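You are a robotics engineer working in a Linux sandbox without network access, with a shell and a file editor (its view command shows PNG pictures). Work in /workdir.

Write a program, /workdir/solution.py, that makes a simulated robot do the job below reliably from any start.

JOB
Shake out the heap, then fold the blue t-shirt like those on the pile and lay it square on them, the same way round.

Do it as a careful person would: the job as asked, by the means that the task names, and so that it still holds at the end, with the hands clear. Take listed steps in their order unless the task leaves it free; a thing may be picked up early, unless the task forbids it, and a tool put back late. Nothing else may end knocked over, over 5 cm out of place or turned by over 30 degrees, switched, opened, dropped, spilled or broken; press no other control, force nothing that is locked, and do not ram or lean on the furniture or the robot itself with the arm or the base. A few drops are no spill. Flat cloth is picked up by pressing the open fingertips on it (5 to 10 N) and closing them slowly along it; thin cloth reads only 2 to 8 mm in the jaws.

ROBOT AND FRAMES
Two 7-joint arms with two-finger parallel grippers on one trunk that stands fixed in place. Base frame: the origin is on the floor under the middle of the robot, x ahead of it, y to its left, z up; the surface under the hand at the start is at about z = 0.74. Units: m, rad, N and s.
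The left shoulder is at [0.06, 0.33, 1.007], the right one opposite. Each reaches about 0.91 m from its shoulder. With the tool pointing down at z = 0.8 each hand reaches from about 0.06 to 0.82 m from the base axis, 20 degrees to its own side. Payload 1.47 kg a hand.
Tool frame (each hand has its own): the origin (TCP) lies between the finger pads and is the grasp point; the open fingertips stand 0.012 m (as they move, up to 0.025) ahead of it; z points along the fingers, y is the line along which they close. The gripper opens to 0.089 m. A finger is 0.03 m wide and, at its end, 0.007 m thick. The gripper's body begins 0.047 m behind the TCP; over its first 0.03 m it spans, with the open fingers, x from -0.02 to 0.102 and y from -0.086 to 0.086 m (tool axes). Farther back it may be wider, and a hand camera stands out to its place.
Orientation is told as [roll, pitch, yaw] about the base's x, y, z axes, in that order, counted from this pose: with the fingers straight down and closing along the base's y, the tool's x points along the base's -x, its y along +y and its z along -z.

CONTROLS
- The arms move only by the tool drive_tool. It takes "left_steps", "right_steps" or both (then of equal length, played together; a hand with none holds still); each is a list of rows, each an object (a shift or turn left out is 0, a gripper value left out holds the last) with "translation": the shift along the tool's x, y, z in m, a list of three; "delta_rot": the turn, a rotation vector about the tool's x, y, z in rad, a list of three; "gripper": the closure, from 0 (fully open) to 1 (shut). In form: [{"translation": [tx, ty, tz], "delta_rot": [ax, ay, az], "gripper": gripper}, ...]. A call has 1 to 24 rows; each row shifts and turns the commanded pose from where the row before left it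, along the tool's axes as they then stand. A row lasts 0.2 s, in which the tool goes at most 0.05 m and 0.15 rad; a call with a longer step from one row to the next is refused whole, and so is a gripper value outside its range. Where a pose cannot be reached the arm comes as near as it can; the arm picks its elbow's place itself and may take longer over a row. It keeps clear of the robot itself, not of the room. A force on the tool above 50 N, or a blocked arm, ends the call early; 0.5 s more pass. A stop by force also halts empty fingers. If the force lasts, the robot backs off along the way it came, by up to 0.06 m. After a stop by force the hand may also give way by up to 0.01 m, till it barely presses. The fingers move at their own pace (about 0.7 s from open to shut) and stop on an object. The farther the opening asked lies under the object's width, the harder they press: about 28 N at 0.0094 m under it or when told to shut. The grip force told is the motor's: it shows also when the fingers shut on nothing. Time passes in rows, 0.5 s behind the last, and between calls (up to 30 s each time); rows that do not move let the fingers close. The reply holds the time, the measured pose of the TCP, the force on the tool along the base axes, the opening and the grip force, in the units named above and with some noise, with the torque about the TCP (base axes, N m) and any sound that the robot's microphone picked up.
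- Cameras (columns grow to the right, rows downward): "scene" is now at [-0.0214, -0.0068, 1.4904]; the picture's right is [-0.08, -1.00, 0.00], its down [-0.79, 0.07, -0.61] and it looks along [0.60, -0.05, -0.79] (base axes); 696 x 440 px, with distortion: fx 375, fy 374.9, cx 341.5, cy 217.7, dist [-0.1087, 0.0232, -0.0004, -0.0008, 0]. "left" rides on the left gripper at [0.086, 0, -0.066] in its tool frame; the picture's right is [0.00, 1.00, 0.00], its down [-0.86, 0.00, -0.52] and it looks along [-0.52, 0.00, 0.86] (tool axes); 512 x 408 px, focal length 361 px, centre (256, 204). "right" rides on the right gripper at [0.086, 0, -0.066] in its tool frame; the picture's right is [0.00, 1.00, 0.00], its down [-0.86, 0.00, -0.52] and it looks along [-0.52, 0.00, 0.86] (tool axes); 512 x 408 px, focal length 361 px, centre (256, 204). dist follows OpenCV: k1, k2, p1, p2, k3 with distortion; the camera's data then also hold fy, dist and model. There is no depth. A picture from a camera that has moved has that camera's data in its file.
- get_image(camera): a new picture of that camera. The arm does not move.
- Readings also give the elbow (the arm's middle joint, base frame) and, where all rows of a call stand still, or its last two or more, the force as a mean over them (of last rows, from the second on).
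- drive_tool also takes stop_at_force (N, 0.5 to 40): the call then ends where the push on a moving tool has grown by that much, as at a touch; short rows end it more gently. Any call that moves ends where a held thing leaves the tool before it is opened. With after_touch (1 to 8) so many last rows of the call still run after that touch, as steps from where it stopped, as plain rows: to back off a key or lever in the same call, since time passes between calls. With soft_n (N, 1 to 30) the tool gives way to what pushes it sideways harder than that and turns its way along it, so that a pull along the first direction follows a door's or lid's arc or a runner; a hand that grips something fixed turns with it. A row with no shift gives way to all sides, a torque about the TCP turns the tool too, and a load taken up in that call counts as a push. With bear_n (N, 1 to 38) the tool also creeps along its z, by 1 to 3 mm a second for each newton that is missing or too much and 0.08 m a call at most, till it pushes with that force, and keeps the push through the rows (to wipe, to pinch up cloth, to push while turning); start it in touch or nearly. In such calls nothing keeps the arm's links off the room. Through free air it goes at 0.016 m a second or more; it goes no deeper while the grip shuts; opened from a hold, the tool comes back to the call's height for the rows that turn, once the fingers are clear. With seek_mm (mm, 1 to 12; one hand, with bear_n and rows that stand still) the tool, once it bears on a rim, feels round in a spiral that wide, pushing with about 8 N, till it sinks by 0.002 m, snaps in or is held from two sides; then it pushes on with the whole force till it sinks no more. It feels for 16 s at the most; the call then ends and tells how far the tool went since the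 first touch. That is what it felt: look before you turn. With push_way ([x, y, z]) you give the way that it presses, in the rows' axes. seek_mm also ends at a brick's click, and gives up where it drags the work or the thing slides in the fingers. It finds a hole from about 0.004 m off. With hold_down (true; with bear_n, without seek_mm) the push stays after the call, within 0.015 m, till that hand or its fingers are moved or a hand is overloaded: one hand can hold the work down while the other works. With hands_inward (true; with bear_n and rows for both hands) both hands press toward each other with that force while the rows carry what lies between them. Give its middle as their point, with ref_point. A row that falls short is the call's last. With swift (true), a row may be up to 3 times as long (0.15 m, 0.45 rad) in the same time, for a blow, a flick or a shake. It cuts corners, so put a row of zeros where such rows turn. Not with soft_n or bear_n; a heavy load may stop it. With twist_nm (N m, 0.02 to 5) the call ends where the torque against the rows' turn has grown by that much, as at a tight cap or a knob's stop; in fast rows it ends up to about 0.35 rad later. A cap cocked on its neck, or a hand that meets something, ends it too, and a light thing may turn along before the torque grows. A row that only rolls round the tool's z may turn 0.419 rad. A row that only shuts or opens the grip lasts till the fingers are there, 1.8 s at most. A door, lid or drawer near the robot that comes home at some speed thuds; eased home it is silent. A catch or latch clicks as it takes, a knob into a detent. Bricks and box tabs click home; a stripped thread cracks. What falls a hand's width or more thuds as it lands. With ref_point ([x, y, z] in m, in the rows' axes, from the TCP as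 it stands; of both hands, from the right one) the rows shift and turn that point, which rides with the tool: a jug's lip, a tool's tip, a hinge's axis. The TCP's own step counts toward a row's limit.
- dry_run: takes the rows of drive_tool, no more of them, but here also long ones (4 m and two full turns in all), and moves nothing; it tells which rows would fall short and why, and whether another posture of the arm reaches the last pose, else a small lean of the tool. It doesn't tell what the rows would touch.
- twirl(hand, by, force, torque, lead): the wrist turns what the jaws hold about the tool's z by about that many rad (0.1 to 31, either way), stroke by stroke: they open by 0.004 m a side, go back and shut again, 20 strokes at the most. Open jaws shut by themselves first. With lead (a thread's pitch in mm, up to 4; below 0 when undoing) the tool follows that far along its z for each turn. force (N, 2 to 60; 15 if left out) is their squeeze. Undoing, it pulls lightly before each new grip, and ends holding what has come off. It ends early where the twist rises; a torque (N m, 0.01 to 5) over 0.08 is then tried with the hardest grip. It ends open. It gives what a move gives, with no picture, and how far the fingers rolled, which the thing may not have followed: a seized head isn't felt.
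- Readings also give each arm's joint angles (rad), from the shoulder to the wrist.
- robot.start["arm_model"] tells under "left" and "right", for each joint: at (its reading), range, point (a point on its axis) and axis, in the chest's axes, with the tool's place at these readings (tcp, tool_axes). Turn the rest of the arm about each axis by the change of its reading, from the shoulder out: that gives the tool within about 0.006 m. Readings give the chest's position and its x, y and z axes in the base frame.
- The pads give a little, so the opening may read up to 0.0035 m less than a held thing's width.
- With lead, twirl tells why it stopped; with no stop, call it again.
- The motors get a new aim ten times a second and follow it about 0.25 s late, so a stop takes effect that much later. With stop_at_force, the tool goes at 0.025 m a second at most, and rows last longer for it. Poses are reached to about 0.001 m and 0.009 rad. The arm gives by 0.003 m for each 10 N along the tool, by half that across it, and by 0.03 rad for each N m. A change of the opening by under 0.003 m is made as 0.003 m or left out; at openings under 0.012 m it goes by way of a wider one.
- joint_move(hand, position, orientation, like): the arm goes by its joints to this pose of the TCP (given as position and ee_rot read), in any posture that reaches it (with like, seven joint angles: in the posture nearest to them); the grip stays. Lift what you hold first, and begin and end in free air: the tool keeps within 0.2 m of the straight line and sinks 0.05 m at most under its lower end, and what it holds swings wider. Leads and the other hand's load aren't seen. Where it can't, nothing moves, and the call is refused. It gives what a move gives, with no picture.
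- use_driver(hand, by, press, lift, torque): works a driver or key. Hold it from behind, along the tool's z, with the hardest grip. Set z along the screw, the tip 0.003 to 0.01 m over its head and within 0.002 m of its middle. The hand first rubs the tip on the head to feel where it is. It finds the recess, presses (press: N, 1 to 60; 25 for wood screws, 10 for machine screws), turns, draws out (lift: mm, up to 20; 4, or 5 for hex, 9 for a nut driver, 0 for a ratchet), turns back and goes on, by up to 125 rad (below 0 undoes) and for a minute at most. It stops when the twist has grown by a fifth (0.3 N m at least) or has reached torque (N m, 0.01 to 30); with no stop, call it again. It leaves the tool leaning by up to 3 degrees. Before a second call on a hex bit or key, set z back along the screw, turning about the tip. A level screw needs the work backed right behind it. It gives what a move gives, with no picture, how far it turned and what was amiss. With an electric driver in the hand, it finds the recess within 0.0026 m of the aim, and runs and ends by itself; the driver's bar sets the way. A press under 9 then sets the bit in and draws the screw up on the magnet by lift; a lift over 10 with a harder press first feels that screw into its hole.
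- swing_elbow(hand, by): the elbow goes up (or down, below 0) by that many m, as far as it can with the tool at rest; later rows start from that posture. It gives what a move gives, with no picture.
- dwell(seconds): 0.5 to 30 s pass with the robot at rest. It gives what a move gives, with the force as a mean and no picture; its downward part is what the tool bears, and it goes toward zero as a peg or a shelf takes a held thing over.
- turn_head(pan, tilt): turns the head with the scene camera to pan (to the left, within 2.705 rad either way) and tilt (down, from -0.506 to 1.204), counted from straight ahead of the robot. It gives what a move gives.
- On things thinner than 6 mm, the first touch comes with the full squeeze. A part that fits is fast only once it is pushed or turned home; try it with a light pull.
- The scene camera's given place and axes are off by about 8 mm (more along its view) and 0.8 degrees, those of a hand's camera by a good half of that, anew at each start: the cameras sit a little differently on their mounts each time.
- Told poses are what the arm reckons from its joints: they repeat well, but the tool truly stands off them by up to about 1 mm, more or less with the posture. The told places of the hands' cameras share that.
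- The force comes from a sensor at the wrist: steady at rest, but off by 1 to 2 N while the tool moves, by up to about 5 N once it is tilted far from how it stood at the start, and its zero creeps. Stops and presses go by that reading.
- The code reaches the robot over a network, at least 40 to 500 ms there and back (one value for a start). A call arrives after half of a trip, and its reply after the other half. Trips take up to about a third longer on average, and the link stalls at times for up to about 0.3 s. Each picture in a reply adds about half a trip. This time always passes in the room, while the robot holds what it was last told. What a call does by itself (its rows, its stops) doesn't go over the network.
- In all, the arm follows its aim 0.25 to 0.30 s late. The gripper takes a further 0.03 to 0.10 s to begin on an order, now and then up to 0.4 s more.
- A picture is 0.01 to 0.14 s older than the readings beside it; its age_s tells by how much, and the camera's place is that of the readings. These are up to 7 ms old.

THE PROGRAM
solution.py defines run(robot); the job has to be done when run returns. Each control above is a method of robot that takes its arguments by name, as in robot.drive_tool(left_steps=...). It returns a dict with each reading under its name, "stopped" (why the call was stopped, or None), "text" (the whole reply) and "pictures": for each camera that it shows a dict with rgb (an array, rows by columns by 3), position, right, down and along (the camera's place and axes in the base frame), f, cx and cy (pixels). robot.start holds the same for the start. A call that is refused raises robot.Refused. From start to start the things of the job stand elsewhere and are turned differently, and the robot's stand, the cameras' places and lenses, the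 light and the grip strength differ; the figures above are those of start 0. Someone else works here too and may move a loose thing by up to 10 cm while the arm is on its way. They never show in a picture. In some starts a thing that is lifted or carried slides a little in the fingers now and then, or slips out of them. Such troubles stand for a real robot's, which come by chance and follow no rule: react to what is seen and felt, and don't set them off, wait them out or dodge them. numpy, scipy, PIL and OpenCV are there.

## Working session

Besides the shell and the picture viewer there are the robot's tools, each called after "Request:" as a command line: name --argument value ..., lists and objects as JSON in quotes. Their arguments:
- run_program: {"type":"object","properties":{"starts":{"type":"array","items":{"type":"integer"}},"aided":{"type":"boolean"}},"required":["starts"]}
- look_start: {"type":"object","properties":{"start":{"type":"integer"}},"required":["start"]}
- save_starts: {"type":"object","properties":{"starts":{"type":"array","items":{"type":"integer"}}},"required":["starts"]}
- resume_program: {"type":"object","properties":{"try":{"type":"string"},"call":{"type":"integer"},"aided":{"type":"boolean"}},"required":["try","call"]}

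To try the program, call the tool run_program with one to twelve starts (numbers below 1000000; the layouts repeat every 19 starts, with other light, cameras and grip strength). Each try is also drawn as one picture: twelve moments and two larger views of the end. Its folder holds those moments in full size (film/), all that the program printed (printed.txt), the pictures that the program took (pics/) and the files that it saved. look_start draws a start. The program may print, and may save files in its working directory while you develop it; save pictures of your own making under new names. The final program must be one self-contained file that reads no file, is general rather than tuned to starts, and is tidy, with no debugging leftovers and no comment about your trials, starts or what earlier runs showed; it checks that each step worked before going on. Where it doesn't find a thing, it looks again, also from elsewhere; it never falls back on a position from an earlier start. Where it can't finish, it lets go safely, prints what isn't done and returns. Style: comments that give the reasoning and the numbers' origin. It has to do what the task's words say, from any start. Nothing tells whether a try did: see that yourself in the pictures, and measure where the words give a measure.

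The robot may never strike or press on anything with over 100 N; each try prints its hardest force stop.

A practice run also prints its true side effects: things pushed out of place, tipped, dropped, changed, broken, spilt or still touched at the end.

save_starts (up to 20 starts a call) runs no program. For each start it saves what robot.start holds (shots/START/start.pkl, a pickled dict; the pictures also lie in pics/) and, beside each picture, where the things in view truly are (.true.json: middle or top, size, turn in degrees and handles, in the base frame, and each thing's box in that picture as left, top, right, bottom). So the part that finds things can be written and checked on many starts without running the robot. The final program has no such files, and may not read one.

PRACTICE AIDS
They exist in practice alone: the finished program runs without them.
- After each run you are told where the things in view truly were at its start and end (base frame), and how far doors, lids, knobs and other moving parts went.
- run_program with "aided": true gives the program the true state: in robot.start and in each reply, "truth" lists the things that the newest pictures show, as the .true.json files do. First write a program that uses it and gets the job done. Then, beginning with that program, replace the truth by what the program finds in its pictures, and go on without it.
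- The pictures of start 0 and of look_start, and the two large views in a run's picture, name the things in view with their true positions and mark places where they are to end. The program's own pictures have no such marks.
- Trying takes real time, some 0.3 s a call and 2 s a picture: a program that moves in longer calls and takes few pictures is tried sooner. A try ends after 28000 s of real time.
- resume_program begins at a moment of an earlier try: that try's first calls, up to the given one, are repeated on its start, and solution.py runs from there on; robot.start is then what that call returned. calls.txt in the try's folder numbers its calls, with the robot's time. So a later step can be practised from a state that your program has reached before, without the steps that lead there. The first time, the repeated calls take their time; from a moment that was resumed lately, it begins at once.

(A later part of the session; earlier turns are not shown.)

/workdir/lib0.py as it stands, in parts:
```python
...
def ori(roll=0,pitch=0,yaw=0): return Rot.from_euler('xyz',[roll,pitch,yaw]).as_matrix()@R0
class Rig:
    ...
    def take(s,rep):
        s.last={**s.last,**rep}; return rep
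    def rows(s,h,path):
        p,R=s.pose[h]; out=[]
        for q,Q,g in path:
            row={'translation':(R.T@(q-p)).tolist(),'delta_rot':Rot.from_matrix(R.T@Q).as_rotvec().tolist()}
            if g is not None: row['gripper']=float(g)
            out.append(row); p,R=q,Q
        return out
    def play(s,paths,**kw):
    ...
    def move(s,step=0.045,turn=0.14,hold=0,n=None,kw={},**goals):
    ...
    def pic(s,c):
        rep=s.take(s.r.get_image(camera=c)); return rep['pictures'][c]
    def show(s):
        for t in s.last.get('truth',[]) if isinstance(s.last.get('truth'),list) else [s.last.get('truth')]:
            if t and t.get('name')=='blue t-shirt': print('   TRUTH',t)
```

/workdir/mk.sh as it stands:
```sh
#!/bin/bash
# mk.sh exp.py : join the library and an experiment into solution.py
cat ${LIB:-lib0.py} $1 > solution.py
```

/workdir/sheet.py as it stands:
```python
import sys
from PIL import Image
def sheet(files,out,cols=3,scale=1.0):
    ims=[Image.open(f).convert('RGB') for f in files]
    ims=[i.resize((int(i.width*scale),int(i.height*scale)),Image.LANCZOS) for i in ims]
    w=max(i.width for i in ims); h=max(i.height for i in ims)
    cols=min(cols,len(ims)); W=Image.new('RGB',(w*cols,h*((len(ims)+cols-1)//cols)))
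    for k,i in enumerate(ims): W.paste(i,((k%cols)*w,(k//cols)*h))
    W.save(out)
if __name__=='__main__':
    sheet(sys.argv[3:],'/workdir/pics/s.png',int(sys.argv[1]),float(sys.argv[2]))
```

View /workdir/pics/s.png

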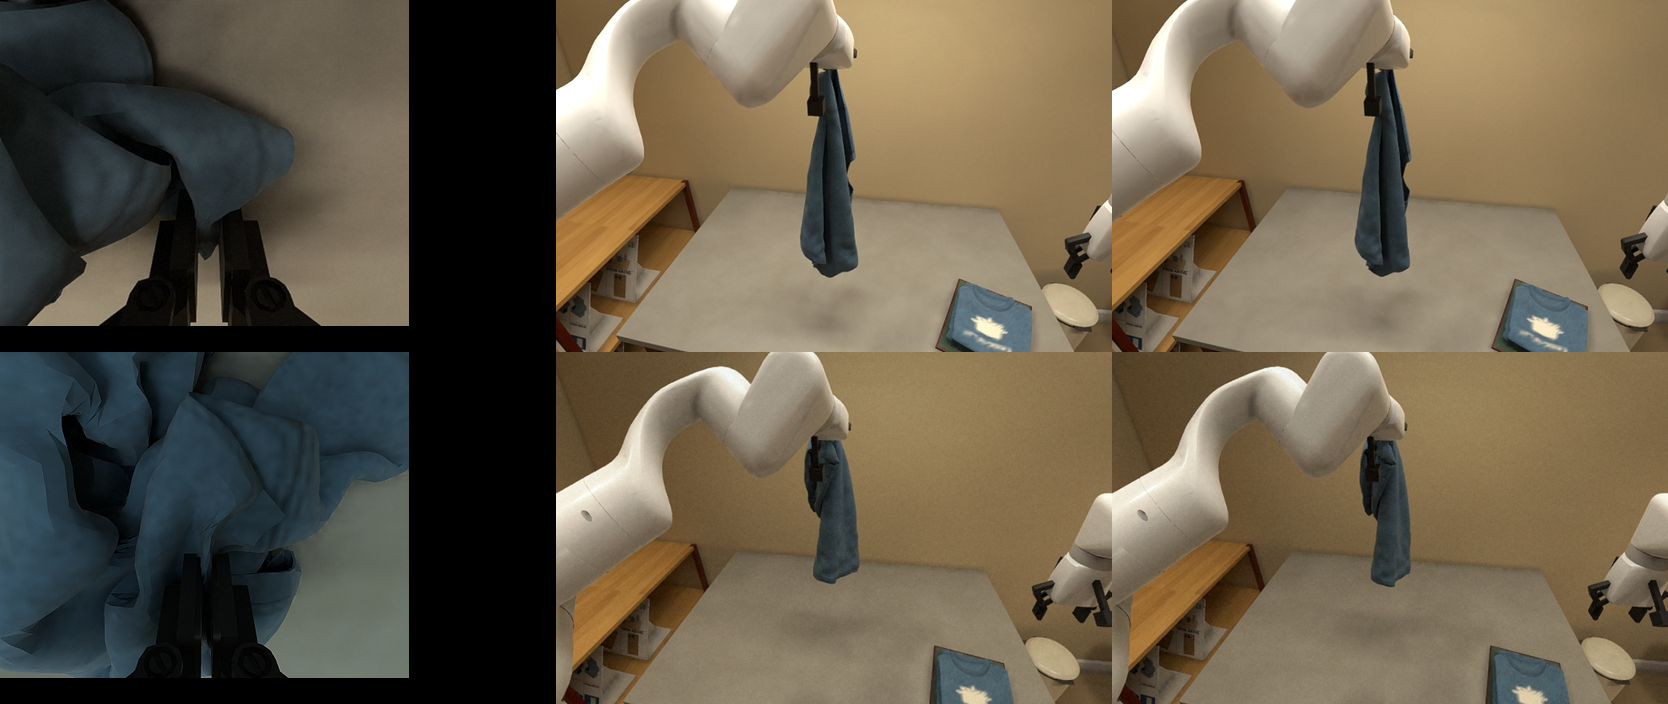

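```bash
cd /workdir; cat >> lib0.py <<'E'
    def truth(s):
        return [t for t in s.last['truth'] if t['name']=='blue t-shirt'][0]
    def way(s,step=0.045,turn=0.14,kw={},**ways):
        """ways: hand -> list of (p,R,g); both lists equally long"""
        paths={h:[] for h in ways}; cur={h:s.pose[h] for h in ways}
        for k in range(len(next(iter(ways.values())))):
            n=1; G={}
            for h,w in ways.items():
                p,R=cur[h]; g=list(w[k])+[None]*(3-len(w[k]))
                q=p if g[0] is None else np.array(g[0],float); Q=R if g[1] is None else g[1]
                rv=Rot.from_matrix(R.T@Q).as_rotvec(); G[h]=(p,R,q,rv,g[2]); cur[h]=(q,Q)
                n=max(n,int(np.ceil(np.linalg.norm(q-p)/step)),int(np.ceil(np.linalg.norm(rv)/turn)))
            for h,(p,R,q,rv,g) in G.items():
                paths[h]+=[(p+(q-p)*i/n,R@Rot.from_rotvec(rv*i/n).as_matrix(),g) for i in range(1,n+1)]
        return s.play(paths,**kw)
E
cat > e3.py <<'E'
def run(robot):
    g=Rig(robot)
    g.way(left=[([0.55,-0.03,1.28],ori(0,-0.9,0)),([0.55,0.45,0.79],ori(0,0,0))],right=[(None,),(None,)])
    g.take(robot.turn_head(pan=0.2,tilt=0.95))
    g.pic('scene'); g.show()
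    p=np.array(g.truth()['own_corners'][3])
    g.move(right=([p[0]-0.05,p[1],1.0],ori(0,0,0),0.0))
    g.pic('right')
E
./mk.sh e3.py
```

```text
(no output)
```

Request:
resume_program --try "004_start0" --call 13 --aided true

```text
start 0: the program ran to its end; ended at 36 s after 5 calls; force stops 0; side effects: class tee is still touched; picture: runs/005_start0/film.png
truly, at the start (base frame, m): blue t-shirt middle [0.54, -0.007, 0.775], its own corners (two of the hem, then the upper outer ends) [[0.538, -0.072, 0.741], [0.515, -0.007, 0.741], [0.593, 0.087, 0.741], [0.585, -0.001, 0.741]], the middle of its top edge [0.567, -0.002, 0.816], 17% lying open; folded blue t-shirt middle [0.559, -0.37, 0.78], turned -113.0 degrees; folded blue t-shirt middle [0.57, -0.367, 0.759], turned -115.0 degrees; shirt board middle [0.566, -0.37, 0.744], turned -114.0 degrees
truly, at the end (base frame, m): blue t-shirt middle [0.528, 0.211, 0.757], its own corners (two of the hem, then the upper outer ends) [[0.508, 0.037, 0.741], [0.519, 0.192, 0.742], [0.558, 0.451, 0.76], [0.634, 0.061, 0.742]], the middle of its top edge [0.541, 0.288, 0.743], 32% lying open
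  t=30.4 left at [0.551, 0.4488, 0.7897] err [ 1.  -1.2 -0.3] F [-0.1, -0.1, 0.0] w 0.0048 stop None real 37.0
  t=30.4 right at [0.45, -0.4504, 1.0999] err [ 0.  -0.3 -0.1] F [0.2, -0.1, -0.2] w 0.0888 stop None real 37.0
   TRUTH {'name': 'blue t-shirt', 'centre': [0.528, 0.211, 0.757], 'corners': [[0.515, 0.453, 0.767], [0.509, -0.019, 0.766], [0.626, 0.049, 0.751], [0.574, 0.448, 0.769]], 'top_z': 0.788, 'own_corners': [[0.508, 0.037, 0.741], [0.519, 0.192, 0.742], [0.558, 0.451, 0.76], [0.634, 0.061, 0.742]], 'lies_open': 0.32, 'neck': [0.541, 0.288, 0.743]}
  t=35.3 right at [0.5843, 0.0608, 1.0007] err [ 0.3 -0.2  0.7] F [0.2, -0.2, 0.3] w 0.0888 stop None real 26.8
```

```bash
cd /workdir; cat > last.sh <<'E'
#!/bin/bash
# last.sh cols scale [run] : sheet of the program's pictures in the newest run
d=${3:-$(ls -d runs/* | tail -1)}
f=$(ls $d/pics/*.png | grep -v '/000_')
echo $f | tr ' ' '\n' | xargs -n1 basename | tr '\n' ' '; echo
python3 sheet.py $1 $2 $f
E
chmod +x last.sh; ./last.sh 2 1.0
```

```text
017_scene.png 021_scene.png 023_right.png 
```

View /workdir/pics/s.png

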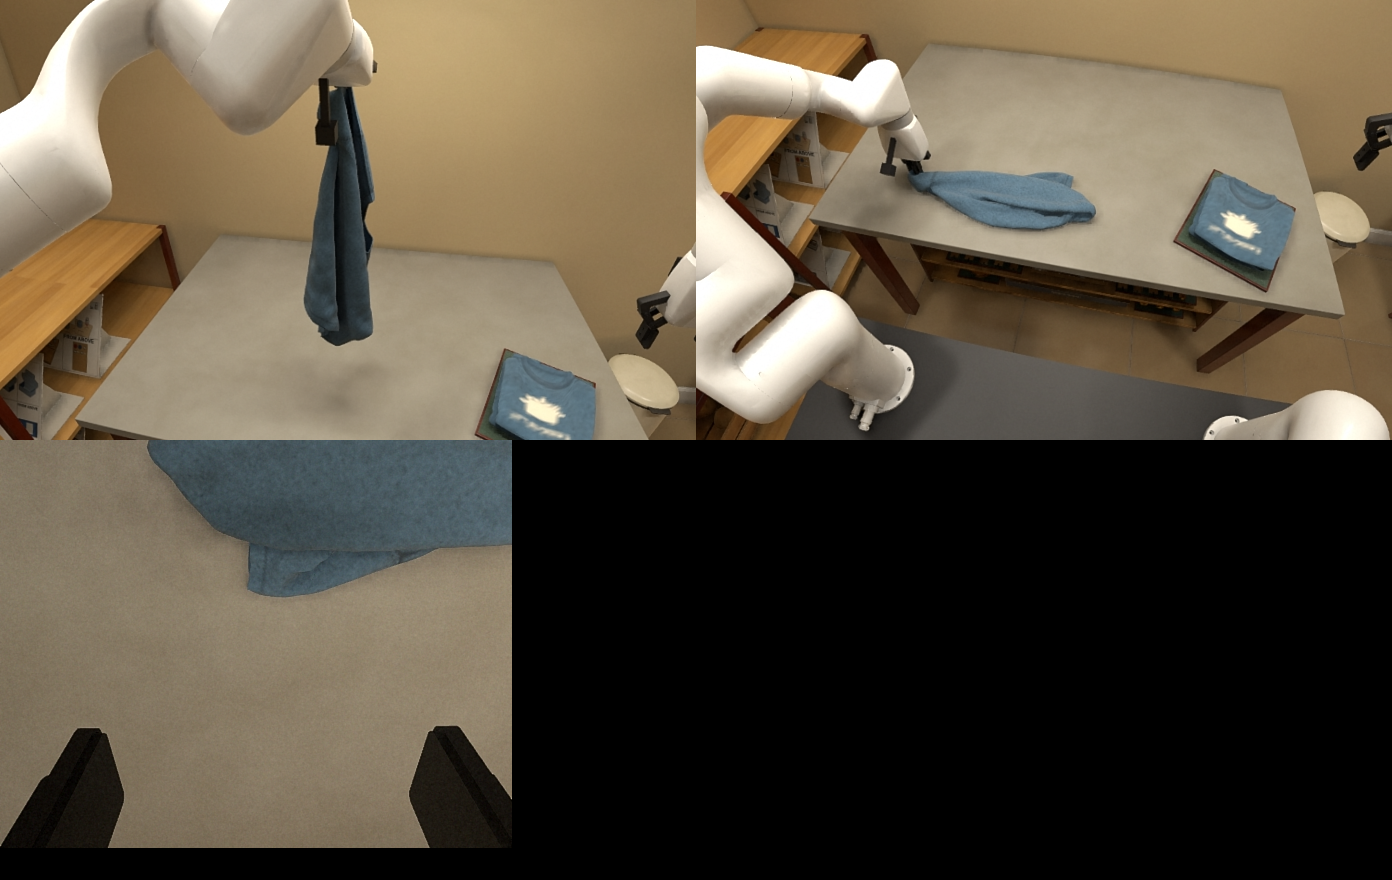

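```bash
cd /workdir; cat runs/005_start0/calls.txt | tail -7; cat > e4.py <<'E'
def run(robot):
    g=Rig(robot)
    p=np.array([0.624,0.08,0.7635])
    g.way(right=[(p+[0,0,0.04],ori(),0.55),(p,)],left=[(None,),(None,)])
    g.pic('right')
    g.move(right=(p+[0,0,0.002],None,1.0))
    g.pic('right')
    g.way(left=[([0.58,0.36,1.0],ori(0,-0.3,0)),([0.6,0.40,1.27],ori(0,-0.7,0))],right=[([0.60,0.03,1.0],ori(0,-0.3,0)),([0.6,0.0,1.27],ori(0,-0.7,0))])
    g.take(robot.turn_head(pan=0.3,tilt=0.55))
    g.pic('scene'); g.show()
    g.move(left=([0.6,0.46,1.27],),right=([0.6,-0.06,1.27],),step=0.01,kw=dict(stop_at_force=3))
    g.pic('scene'); g.show()
E
./mk.sh e4.py
```

```text
12 24.7 s dwell
13 24.8 s get_image
14 30.4 s drive_tool
15 31.8 s turn_head
16 31.9 s get_image
17 35.3 s drive_tool
18 35.4 s get_image
```

Request:
resume_program --try "005_start0" --call 18 --aided true

```text
start 0: the program ran to its end; ended at 46 s after 9 calls; force stops 0; side effects: class tee is still touched; picture: runs/006_start0/film.png
truly, at the start (base frame, m): blue t-shirt middle [0.54, -0.007, 0.775], its own corners (two of the hem, then the upper outer ends) [[0.538, -0.072, 0.741], [0.515, -0.007, 0.741], [0.593, 0.087, 0.741], [0.585, -0.001, 0.741]], the middle of its top edge [0.567, -0.002, 0.816], 17% lying open; folded blue t-shirt middle [0.559, -0.37, 0.78], turned -113.0 degrees; folded blue t-shirt middle [0.57, -0.367, 0.759], turned -115.0 degrees; shirt board middle [0.566, -0.37, 0.744], turned -114.0 degrees
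truly, at the end (base frame, m): blue t-shirt middle [0.594, 0.204, 1.13], its own corners (two of the hem, then the upper outer ends) [[0.589, 0.046, 0.893], [0.592, 0.368, 0.908], [0.625, 0.436, 1.252], [0.627, -0.036, 1.256]], the middle of its top edge [0.63, 0.199, 1.165], 17% lying open
  t=37.4 right at [0.6254, 0.081, 0.7669] err [1.4 1.  3.4] F [-0.2, -0.3, 2.6] w 0.0408 stop None real 18.6
  t=37.4 left at [0.5503, 0.4495, 0.7895] err [ 0.1 -0.1  0. ] F [0.1, 0.1, -0.2] w 0.0048 stop None real 18.6
  t=38.5 right at [0.6247, 0.0799, 0.7674] err [ 0.7 -0.1  1.9] F [0.9, -0.4, 5.7] w 0.0036 stop None real 7.4
  t=42.0 left at [0.5982, 0.3994, 1.2709] err [-1.8 -0.6  0.9] F [-0.1, -0.1, -0.6] w 0.0048 stop None real 23.9
  t=42.0 right at [0.6003, -0.0001, 1.2663] err [ 0.3 -0.1 -3.7] F [-0.4, 0.5, -0.3] w 0.0036 stop None real 23.9
   TRUTH {'name': 'blue t-shirt', 'centre': [0.593, 0.203, 1.105], 'corners': [[0.582, -0.016, 1.19], [0.621, -0.012, 1.244], [0.633, 0.396, 1.254], [0.591, 0.414, 1.233]], 'top_z': 1.27, 'own_corners': [[0.589, 0.044, 0.875], [0.593, 0.37, 0.896], [0.624, 0.401, 1.253], [0.628, -0.001, 1.253]], 'lies_open': 0.23, 'neck': [0.651, 0.2, 1.124]}
  t=46.1 left at [0.5996, 0.4344, 1.2696] err [ -0.4 -25.6  -0.4] F [-0.1, -2.8, -0.6] w 0.0053 stop stopped in row 6 (left hand): the force on the tool changed by as much as was asked; the commanded pose now lies on the row's line, as far along as the tool got real 41.9
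  t=46.1 right at [0.5998, -0.0351, 1.2683] err [-0.2 24.9 -1.7] F [0.0, 2.1, -0.2] w 0.0036 stop stopped in row 6 (left hand): the force on the tool changed by as much as was asked; the commanded pose now lies on the row's line, as far along as the tool got real 41.9
   TRUTH {'name': 'blue t-shirt', 'centre': [0.594, 0.204, 1.13], 'corners': [[0.587, 0.445, 1.236], [0.587, -0.044, 1.217], [0.62, -0.046, 1.246], [0.63, 0.435, 1.254]], 'top_z': 1.269, 'own_corners': [[0.587, 0.046, 0.894], [0.592, 0.367, 0.909], [0.625, 0.436, 1.252], [0.627, -0.036, 1.256]], 'lies_open': 0.18, 'neck': [0.638, 0.199, 1.168]}
```

```bash
cd /workdir; ./last.sh 3 0.9
```

```text
025_right.png 028_right.png 030_right.png 034_scene.png 036_scene.png 
```

View /workdir/pics/s.png

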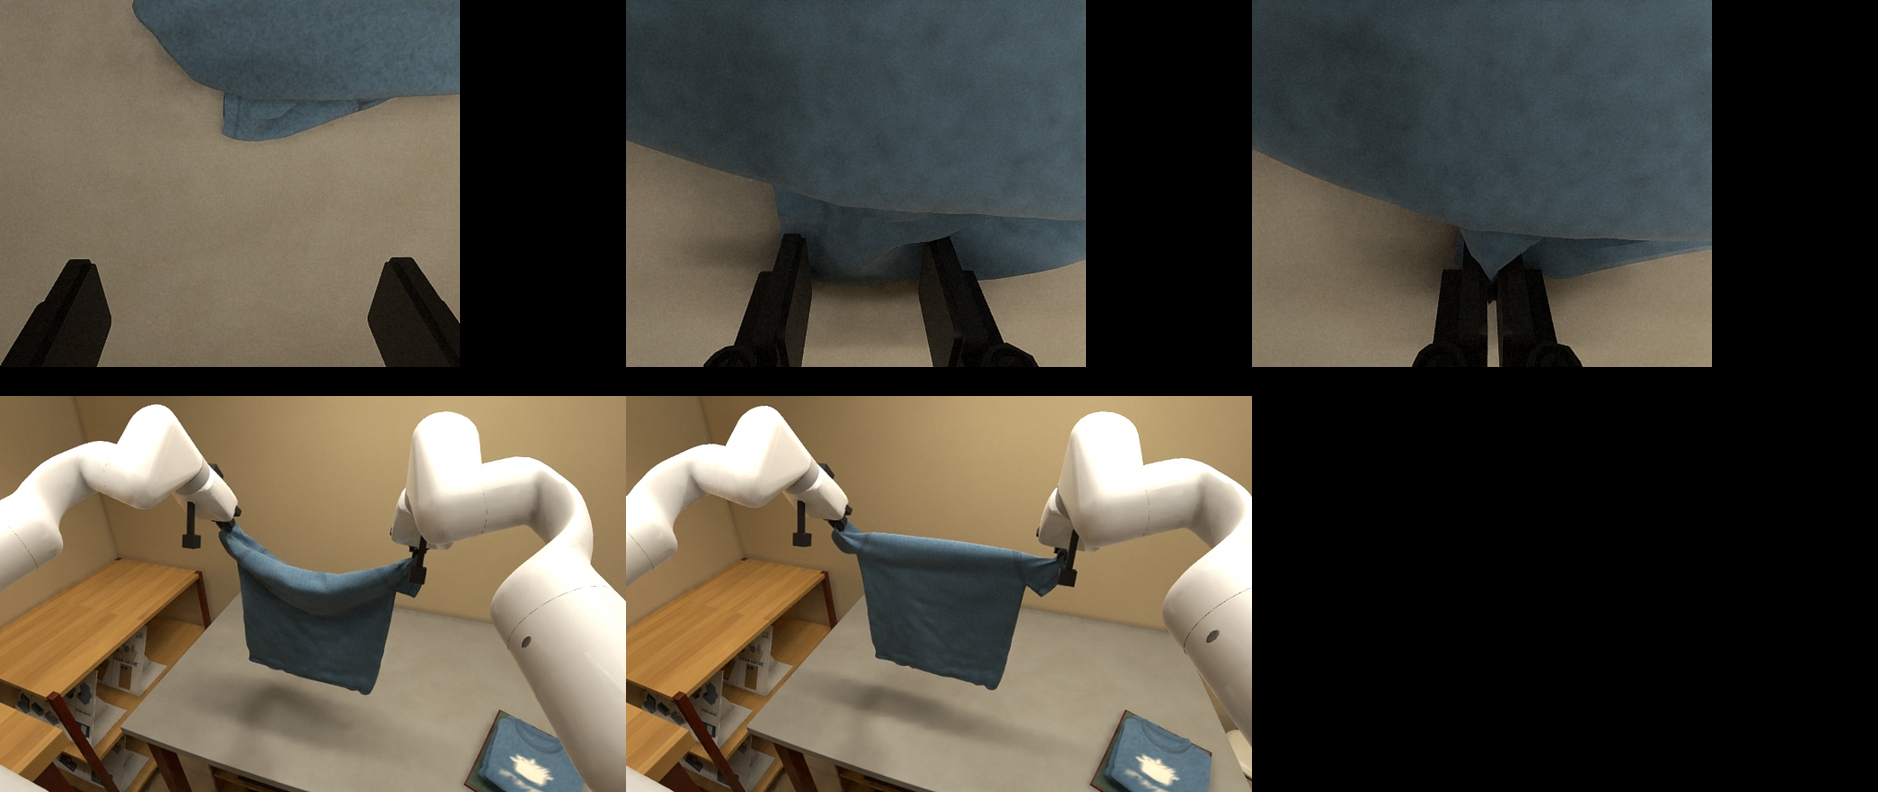

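```bash
cd /workdir; which gcc g++ cc clang tcc rustc go as ld; python3 -V; python3 -c "import numba" ; python3 -c "import matplotlib"; tail -3 runs/006_start0/calls.txt; cat > e5.py <<'E'
def run(robot):
    print('wall',time.time())
    g=Rig(robot)
    def two(x,z,pitch,w=0.232,y=0.2,gr=None): return ([x,y+w,z],ori(0,pitch,0),gr),([x,y-w,z],ori(0,pitch,0),gr)
    W=[two(0.80,1.14,-0.8),two(0.74,1.04,-0.7),two(0.42,0.79,-0.0),two(0.40,0.775,0.0)]
    g.way(left=[w[0] for w in W],right=[w[1] for w in W])
    g.move(left=(None,None,0.5),right=(None,None,0.5))
    g.way(left=[([0.40,0.45,0.9],),([0.45,0.55,1.1],ori(0,0,0),0)],right=[([0.40,-0.05,0.9],),([0.45,-0.3,1.1],ori(),0)])
    g.take(robot.turn_head(pan=0.3,tilt=0.95))
    g.pic('scene'); g.show()
    print('wall',time.time())
E
./mk.sh e5.py; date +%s
```

```text
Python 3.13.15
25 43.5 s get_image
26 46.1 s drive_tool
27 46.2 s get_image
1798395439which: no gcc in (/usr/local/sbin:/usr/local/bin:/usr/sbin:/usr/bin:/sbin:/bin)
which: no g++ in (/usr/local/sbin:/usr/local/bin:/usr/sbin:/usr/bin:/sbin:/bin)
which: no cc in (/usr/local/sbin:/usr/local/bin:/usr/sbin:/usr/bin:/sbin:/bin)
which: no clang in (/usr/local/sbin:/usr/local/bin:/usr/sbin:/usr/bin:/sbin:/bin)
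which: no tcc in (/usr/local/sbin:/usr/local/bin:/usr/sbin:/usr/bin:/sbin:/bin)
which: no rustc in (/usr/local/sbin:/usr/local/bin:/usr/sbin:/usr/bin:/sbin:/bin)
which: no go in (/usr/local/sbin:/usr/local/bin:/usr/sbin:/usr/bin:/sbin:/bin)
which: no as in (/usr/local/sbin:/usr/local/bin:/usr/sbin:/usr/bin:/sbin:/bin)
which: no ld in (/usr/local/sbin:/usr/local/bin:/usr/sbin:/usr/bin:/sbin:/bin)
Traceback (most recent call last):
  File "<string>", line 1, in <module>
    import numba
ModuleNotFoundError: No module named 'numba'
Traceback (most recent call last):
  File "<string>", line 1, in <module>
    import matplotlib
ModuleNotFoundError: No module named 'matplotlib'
```

Request:
resume_program --try "006_start0" --call 27 --aided true

```text
start 0: the program ran to its end; ended at 57 s after 5 calls; force stops 0; side effects: none; picture: runs/007_start0/film.png
truly, at the start (base frame, m): blue t-shirt middle [0.54, -0.007, 0.775], its own corners (two of the hem, then the upper outer ends) [[0.538, -0.072, 0.741], [0.515, -0.007, 0.741], [0.593, 0.087, 0.741], [0.585, -0.001, 0.741]], the middle of its top edge [0.567, -0.002, 0.816], 17% lying open; folded blue t-shirt middle [0.559, -0.37, 0.78], turned -113.0 degrees; folded blue t-shirt middle [0.57, -0.367, 0.759], turned -115.0 degrees; shirt board middle [0.566, -0.37, 0.744], turned -114.0 degrees
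truly, at the end (base frame, m): blue t-shirt middle [0.473, 0.2, 0.745], its own corners (two of the hem, then the upper outer ends) [[0.704, 0.035, 0.745], [0.677, 0.365, 0.742], [0.396, 0.445, 0.743], [0.404, -0.05, 0.753]], the middle of its top edge [0.465, 0.194, 0.746], 71% lying open; folded blue t-shirt middle [0.559, -0.37, 0.78], turned -113.0 degrees; folded blue t-shirt middle [0.57, -0.367, 0.759], turned -115.0 degrees; shirt board middle [0.566, -0.37, 0.744], turned -114.0 degrees
wall 1798395613.9480293
  t=51.0 left at [0.4002, 0.4324, 0.7748] err [ 0.2  0.4 -0.2] F [0.2, -2.1, 0.9] w 0.0053 stop None real 69.1
  t=51.0 right at [0.401, -0.0355, 0.7749] err [ 1.  -3.5 -0.1] F [0.5, 2.2, 0.6] w 0.0036 stop None real 69.1
  t=52.2 left at [0.4005, 0.4328, 0.7749] err [0.3 0.4 0.1] F [0.1, 0.2, -0.2] w 0.0439 stop None real 16.2
  t=52.2 right at [0.4017, -0.0365, 0.7747] err [ 0.7 -1.  -0.2] F [0.2, 0.2, 0.2] w 0.0437 stop None real 16.2
  t=55.1 left at [0.4508, 0.5497, 1.1] err [ 0.8 -0.3  0. ] F [0.0, 0.4, -0.5] w 0.0888 stop None real 14.4
  t=55.1 right at [0.4502, -0.2998, 1.099] err [ 0.2  0.2 -1. ] F [-0.1, 0.1, 0.3] w 0.0883 stop None real 14.4
   TRUTH {'name': 'blue t-shirt', 'centre': [0.473, 0.2, 0.745], 'corners': [[0.355, 0.439, 0.739], [0.361, -0.042, 0.744], [0.704, 0.035, 0.745], [0.686, 0.371, 0.743]], 'top_z': 0.769, 'own_corners': [[0.704, 0.035, 0.745], [0.677, 0.365, 0.742], [0.396, 0.445, 0.743], [0.404, -0.05, 0.753]], 'lies_open': 0.71, 'neck': [0.465, 0.194, 0.746]}
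wall 1798395717.1646404
```

```bash
cd /workdir; ./last.sh 2 1.0
```

```text
037_scene.png 043_scene.png 
```

View /workdir/pics/s.png

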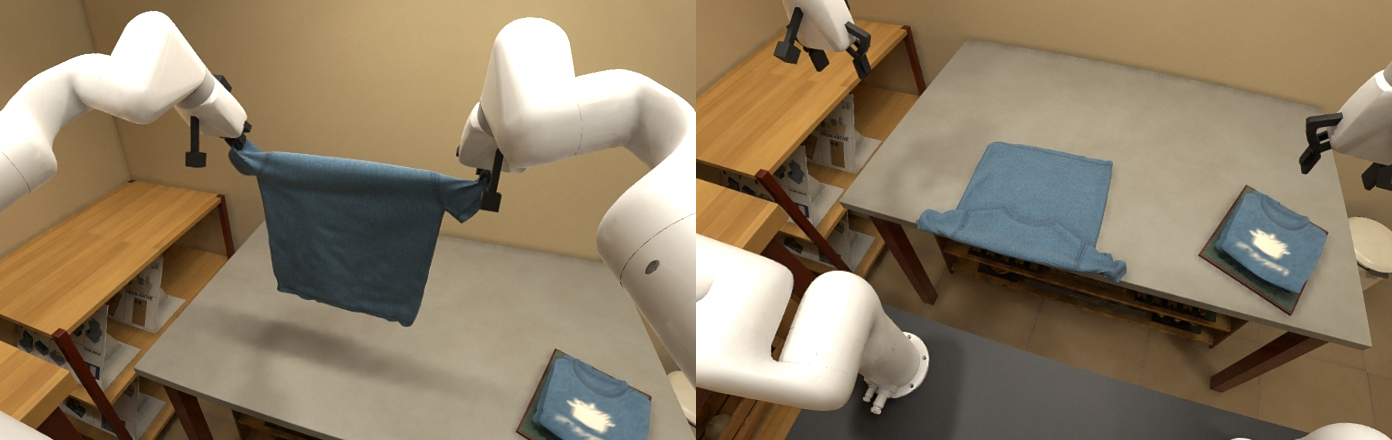

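```bash
cd /workdir; tail -1 runs/007_start0/calls.txt; cat > e6.py <<'E'
def run(robot):
    print('wall',time.time())
    g=Rig(robot)
    L=np.array([0.668,0.343,0.765]); R=np.array([0.690,0.058,0.765])
    oL=ori(0,-0.25,0); oR=ori(0,-0.25,0)
    up=np.array([0,0,1.])
    g.way(left=[(L+0.04*up,oL,0.55),(L,)],right=[(R+0.04*up,oR,0.55),(R,)])
    g.move(left=(L+0.002*up,None,1),right=(R+0.002*up,None,1))
    def two(x,z,pitch,w=0.152,y=0.2,gr=None): return ([x,y+w,z],ori(0,pitch,0),gr),([x,y-w,z],ori(0,pitch,0),gr)
    W=[two(0.60,1.0,-0.5,0.145),two(0.62,1.28,-0.9,0.145)]
    g.way(left=[w[0] for w in W],right=[w[1] for w in W])
    g.take(robot.turn_head(pan=0.3,tilt=0.6))
    g.pic('scene'); g.show()
    W=[two(0.80,1.24,-1.1,0.148),two(0.78,1.17,-1.0,0.148),two(0.42,0.79,-0.0,0.148),two(0.39,0.772,0.0,0.148)]
    g.way(left=[w[0] for w in W],right=[w[1] for w in W])
    g.move(left=(None,None,0.5),right=(None,None,0.5))
    g.way(left=[([0.39,0.36,0.85],),([0.45,0.6,1.1],ori(0,0,0),0)],right=[([0.39,0.04,0.85],),([0.45,-0.3,1.1],ori(),0)])
    g.take(robot.turn_head(pan=0.3,tilt=0.95))
    g.pic('scene'); g.show()
    print('wall',time.time())
E
./mk.sh e6.py
```

```text
32 56.6 s get_image
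```

Request:
resume_program --try "007_start0" --call 32 --aided true

```text
start 0: the program ran to its end; ended at 79 s after 10 calls; force stops 0; side effects: none; picture: runs/008_start0/film.png
truly, at the start (base frame, m): blue t-shirt middle [0.54, -0.007, 0.775], its own corners (two of the hem, then the upper outer ends) [[0.538, -0.072, 0.741], [0.515, -0.007, 0.741], [0.593, 0.087, 0.741], [0.585, -0.001, 0.741]], the middle of its top edge [0.567, -0.002, 0.816], 17% lying open; folded blue t-shirt middle [0.559, -0.37, 0.78], turned -113.0 degrees; folded blue t-shirt middle [0.57, -0.367, 0.759], turned -115.0 degrees; shirt board middle [0.566, -0.37, 0.744], turned -114.0 degrees
truly, at the end (base frame, m): blue t-shirt middle [0.791, 0.179, 0.764], its own corners (two of the hem, then the upper outer ends) [[0.727, -0.006, 0.748], [0.78, 0.21, 0.789], [0.828, 0.385, 0.741], [0.812, 0.018, 0.741]], the middle of its top edge [0.769, 0.211, 0.742], 23% lying open; folded blue t-shirt middle [0.559, -0.37, 0.78], turned -113.0 degrees; folded blue t-shirt middle [0.57, -0.367, 0.759], turned -115.0 degrees; shirt board middle [0.566, -0.37, 0.744], turned -114.0 degrees
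wall 1798395904.850938
  t=61.2 left at [0.6671, 0.3399, 0.7689] err [-0.9 -3.1  3.9] F [0.3, 0.4, 5.6] w 0.04 stop None real 11.0
  t=61.2 right at [0.6916, 0.0589, 0.7688] err [1.6 0.9 3.8] F [0.1, -0.1, 5.9] w 0.0396 stop None real 11.0
  t=63.2 left at [0.6679, 0.3406, 0.7694] err [-0.1 -2.4  2.4] F [-0.7, -2.0, 12.2] w 0.004 stop None real 32.5
  t=63.2 right at [0.6902, 0.0606, 0.7695] err [0.2 2.6 2.5] F [0.2, 3.1, 7.9] w 0.004 stop None real 32.5
  t=66.5 left at [0.6228, 0.3449, 1.2738] err [ 2.8 -0.1 -6.2] F [0.0, -2.2, -1.0] w 0.004 stop None real 53.6
  t=66.5 right at [0.6233, 0.0571, 1.2723] err [ 3.3  2.1 -7.7] F [0.2, 2.5, -1.0] w 0.004 stop None real 53.6
   TRUTH {'name': 'blue t-shirt', 'centre': [0.62, 0.215, 1.027], 'corners': [[0.596, 0.403, 0.884], [0.592, 0.015, 0.873], [0.644, 0.032, 0.877], [0.637, 0.401, 0.892]], 'top_z': 1.278, 'own_corners': [[0.654, 0.048, 1.258], [0.659, 0.353, 1.256], [0.65, 0.372, 0.886], [0.643, 0.032, 0.868]], 'lies_open': 0.14, 'neck': [0.624, 0.226, 0.803]}
  t=69.7 left at [0.7994, 0.3467, 1.2406] err [409.4  -1.3 468.6] F [-0.7, -3.9, -0.5] w 0.004 stop None real 25.5
  t=69.7 right at [0.766, 0.0536, 1.247] err [376.    1.6 475. ] F [1.0, 4.0, -0.3] w 0.0043 stop None real 25.5
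  t=71.4 left at [0.7993, 0.3467, 1.2403] err [-0.1  0.  -0.3] F [-0.1, 0.3, -0.2] w 0.0439 stop None real 34.2
  t=71.4 right at [0.7659, 0.0533, 1.2478] err [-0.1 -0.3  0.8] F [0.2, 0.0, -0.1] w 0.0439 stop None real 34.2
  t=77.7 left at [0.4505, 0.5998, 1.1014] err [ 0.5 -0.2  1.4] F [0.5, 0.3, 0.3] w 0.0888 stop None real 16.2
  t=77.7 right at [0.4474, -0.3004, 1.104] err [-2.6 -0.4  4. ] F [0.2, 0.4, 0.1] w 0.0888 stop None real 16.2
   TRUTH {'name': 'blue t-shirt', 'centre': [0.791, 0.179, 0.764], 'corners': [[0.711, 0.007, 0.746], [0.813, 0.016, 0.749], [0.837, 0.38, 0.748], [0.787, 0.398, 0.75]], 'top_z': 0.817, 'own_corners': [[0.727, -0.006, 0.748], [0.78, 0.21, 0.789], [0.828, 0.385, 0.741], [0.812, 0.018, 0.741]], 'lies_open': 0.23, 'neck': [0.769, 0.211, 0.742]}
wall 1798396104.334065
```

```bash
cd /workdir; ./last.sh 2 1.0
```

```text
045_scene.png 051_scene.png 057_scene.png 
```

View /workdir/pics/s.png

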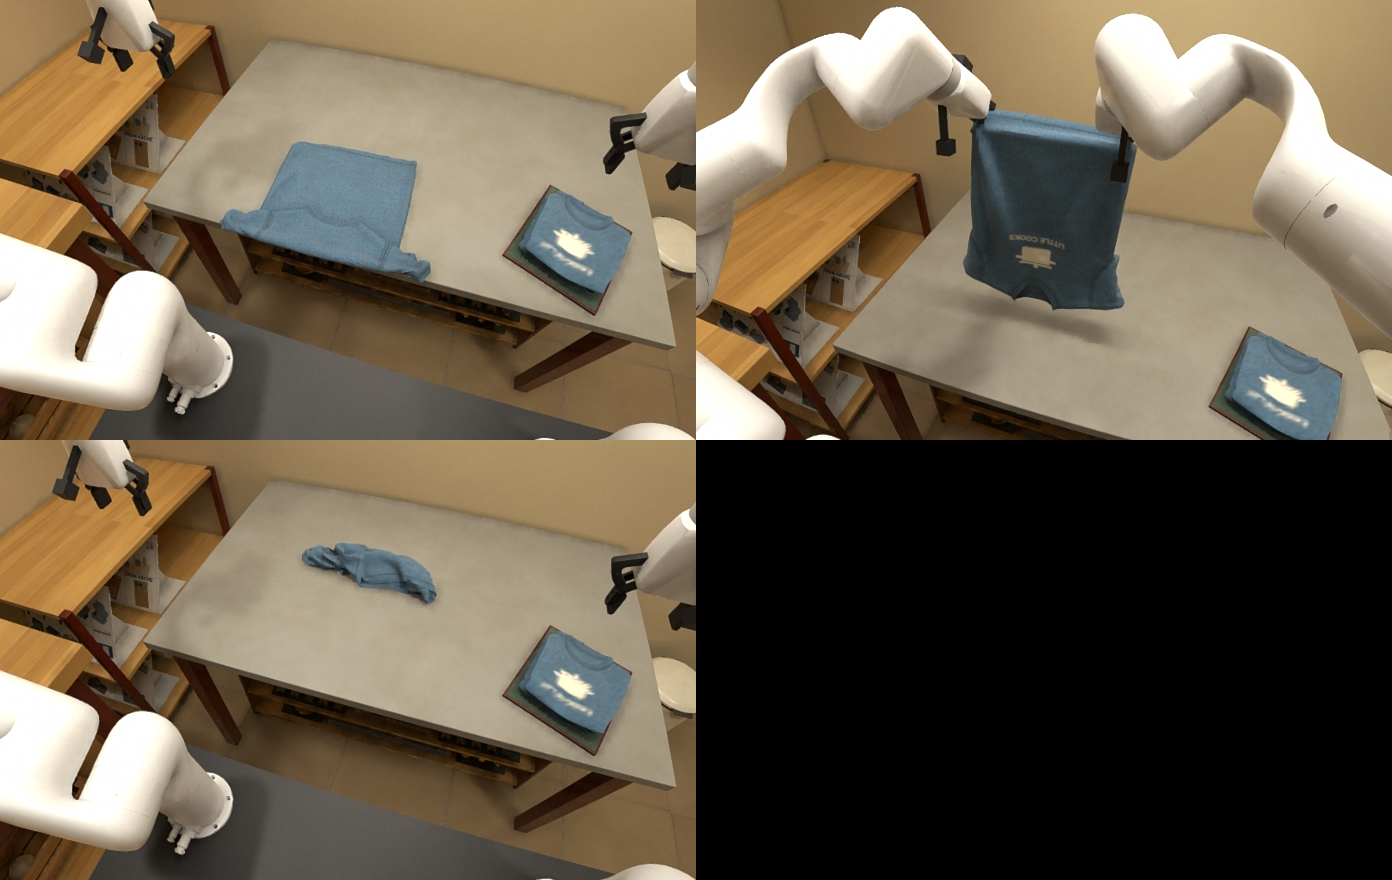

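```bash
cd /workdir; cat > e7.py <<'E'
def run(robot):
    print('wall',time.time())
    g=Rig(robot)
    g.move(left=([0.45,0.3,1.05],ori()),right=([0.45,-0.3,1.05],ori()))
    for k in range(1,4):
        g.move(left=([0.45,0.3,1.05],ori(0,0,-k*np.pi/3)),right=([0.45,-0.3,1.05],ori(0,0,-k*np.pi/3)),turn=0.4)
    print(g.last['left_joint angles'],g.last['right_joint angles'],g.last['left_ee_rot'])
    if abs(robot.start['left_position'][0]-0.3661)<0.002:
        for h,p,o in [('right',[0.82,0.05,1.22],ori(0,0,0.4)@np.eye(3)),]:
            pass
        def tl(yaw,az,t): return Rot.from_rotvec(np.array([np.sin(az),-np.cos(az),0])*t).as_matrix()@ori(0,0,yaw)
        for h,p,o in [('right',[0.82,0.05,1.22],tl(-np.pi+0.45,0.45,1.4)),('right',[0.86,0.05,1.22],tl(-np.pi+0.45,0.45,1.5)),('left',[0.32,-0.46,0.83],tl(-np.pi-1.25,-1.25,1.0)),('left',[0.66,-0.28,0.83],tl(-np.pi-.8,-.8,1.1)),('left',[0.3,0.15,0.77],tl(-np.pi,0,0))]:
            rep=robot.dry_run(**{h+'_steps':g.rows(h,[(np.array(p),o,None)])})
            print(h,p,rep['text'][:600],[k for k in rep])
    g.move(left=([0.35,0.62,1.0],),right=([0.35,-0.62,1.0],))
    g.take(robot.turn_head(pan=0.0,tilt=1.0))
    g.pic('scene')
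    t=time.time(); g.take(robot.dwell(seconds=20)); print('dwell',time.time()-t)
    print('wall',time.time())
E
./mk.sh e7.py
```

```text
(no output)
```

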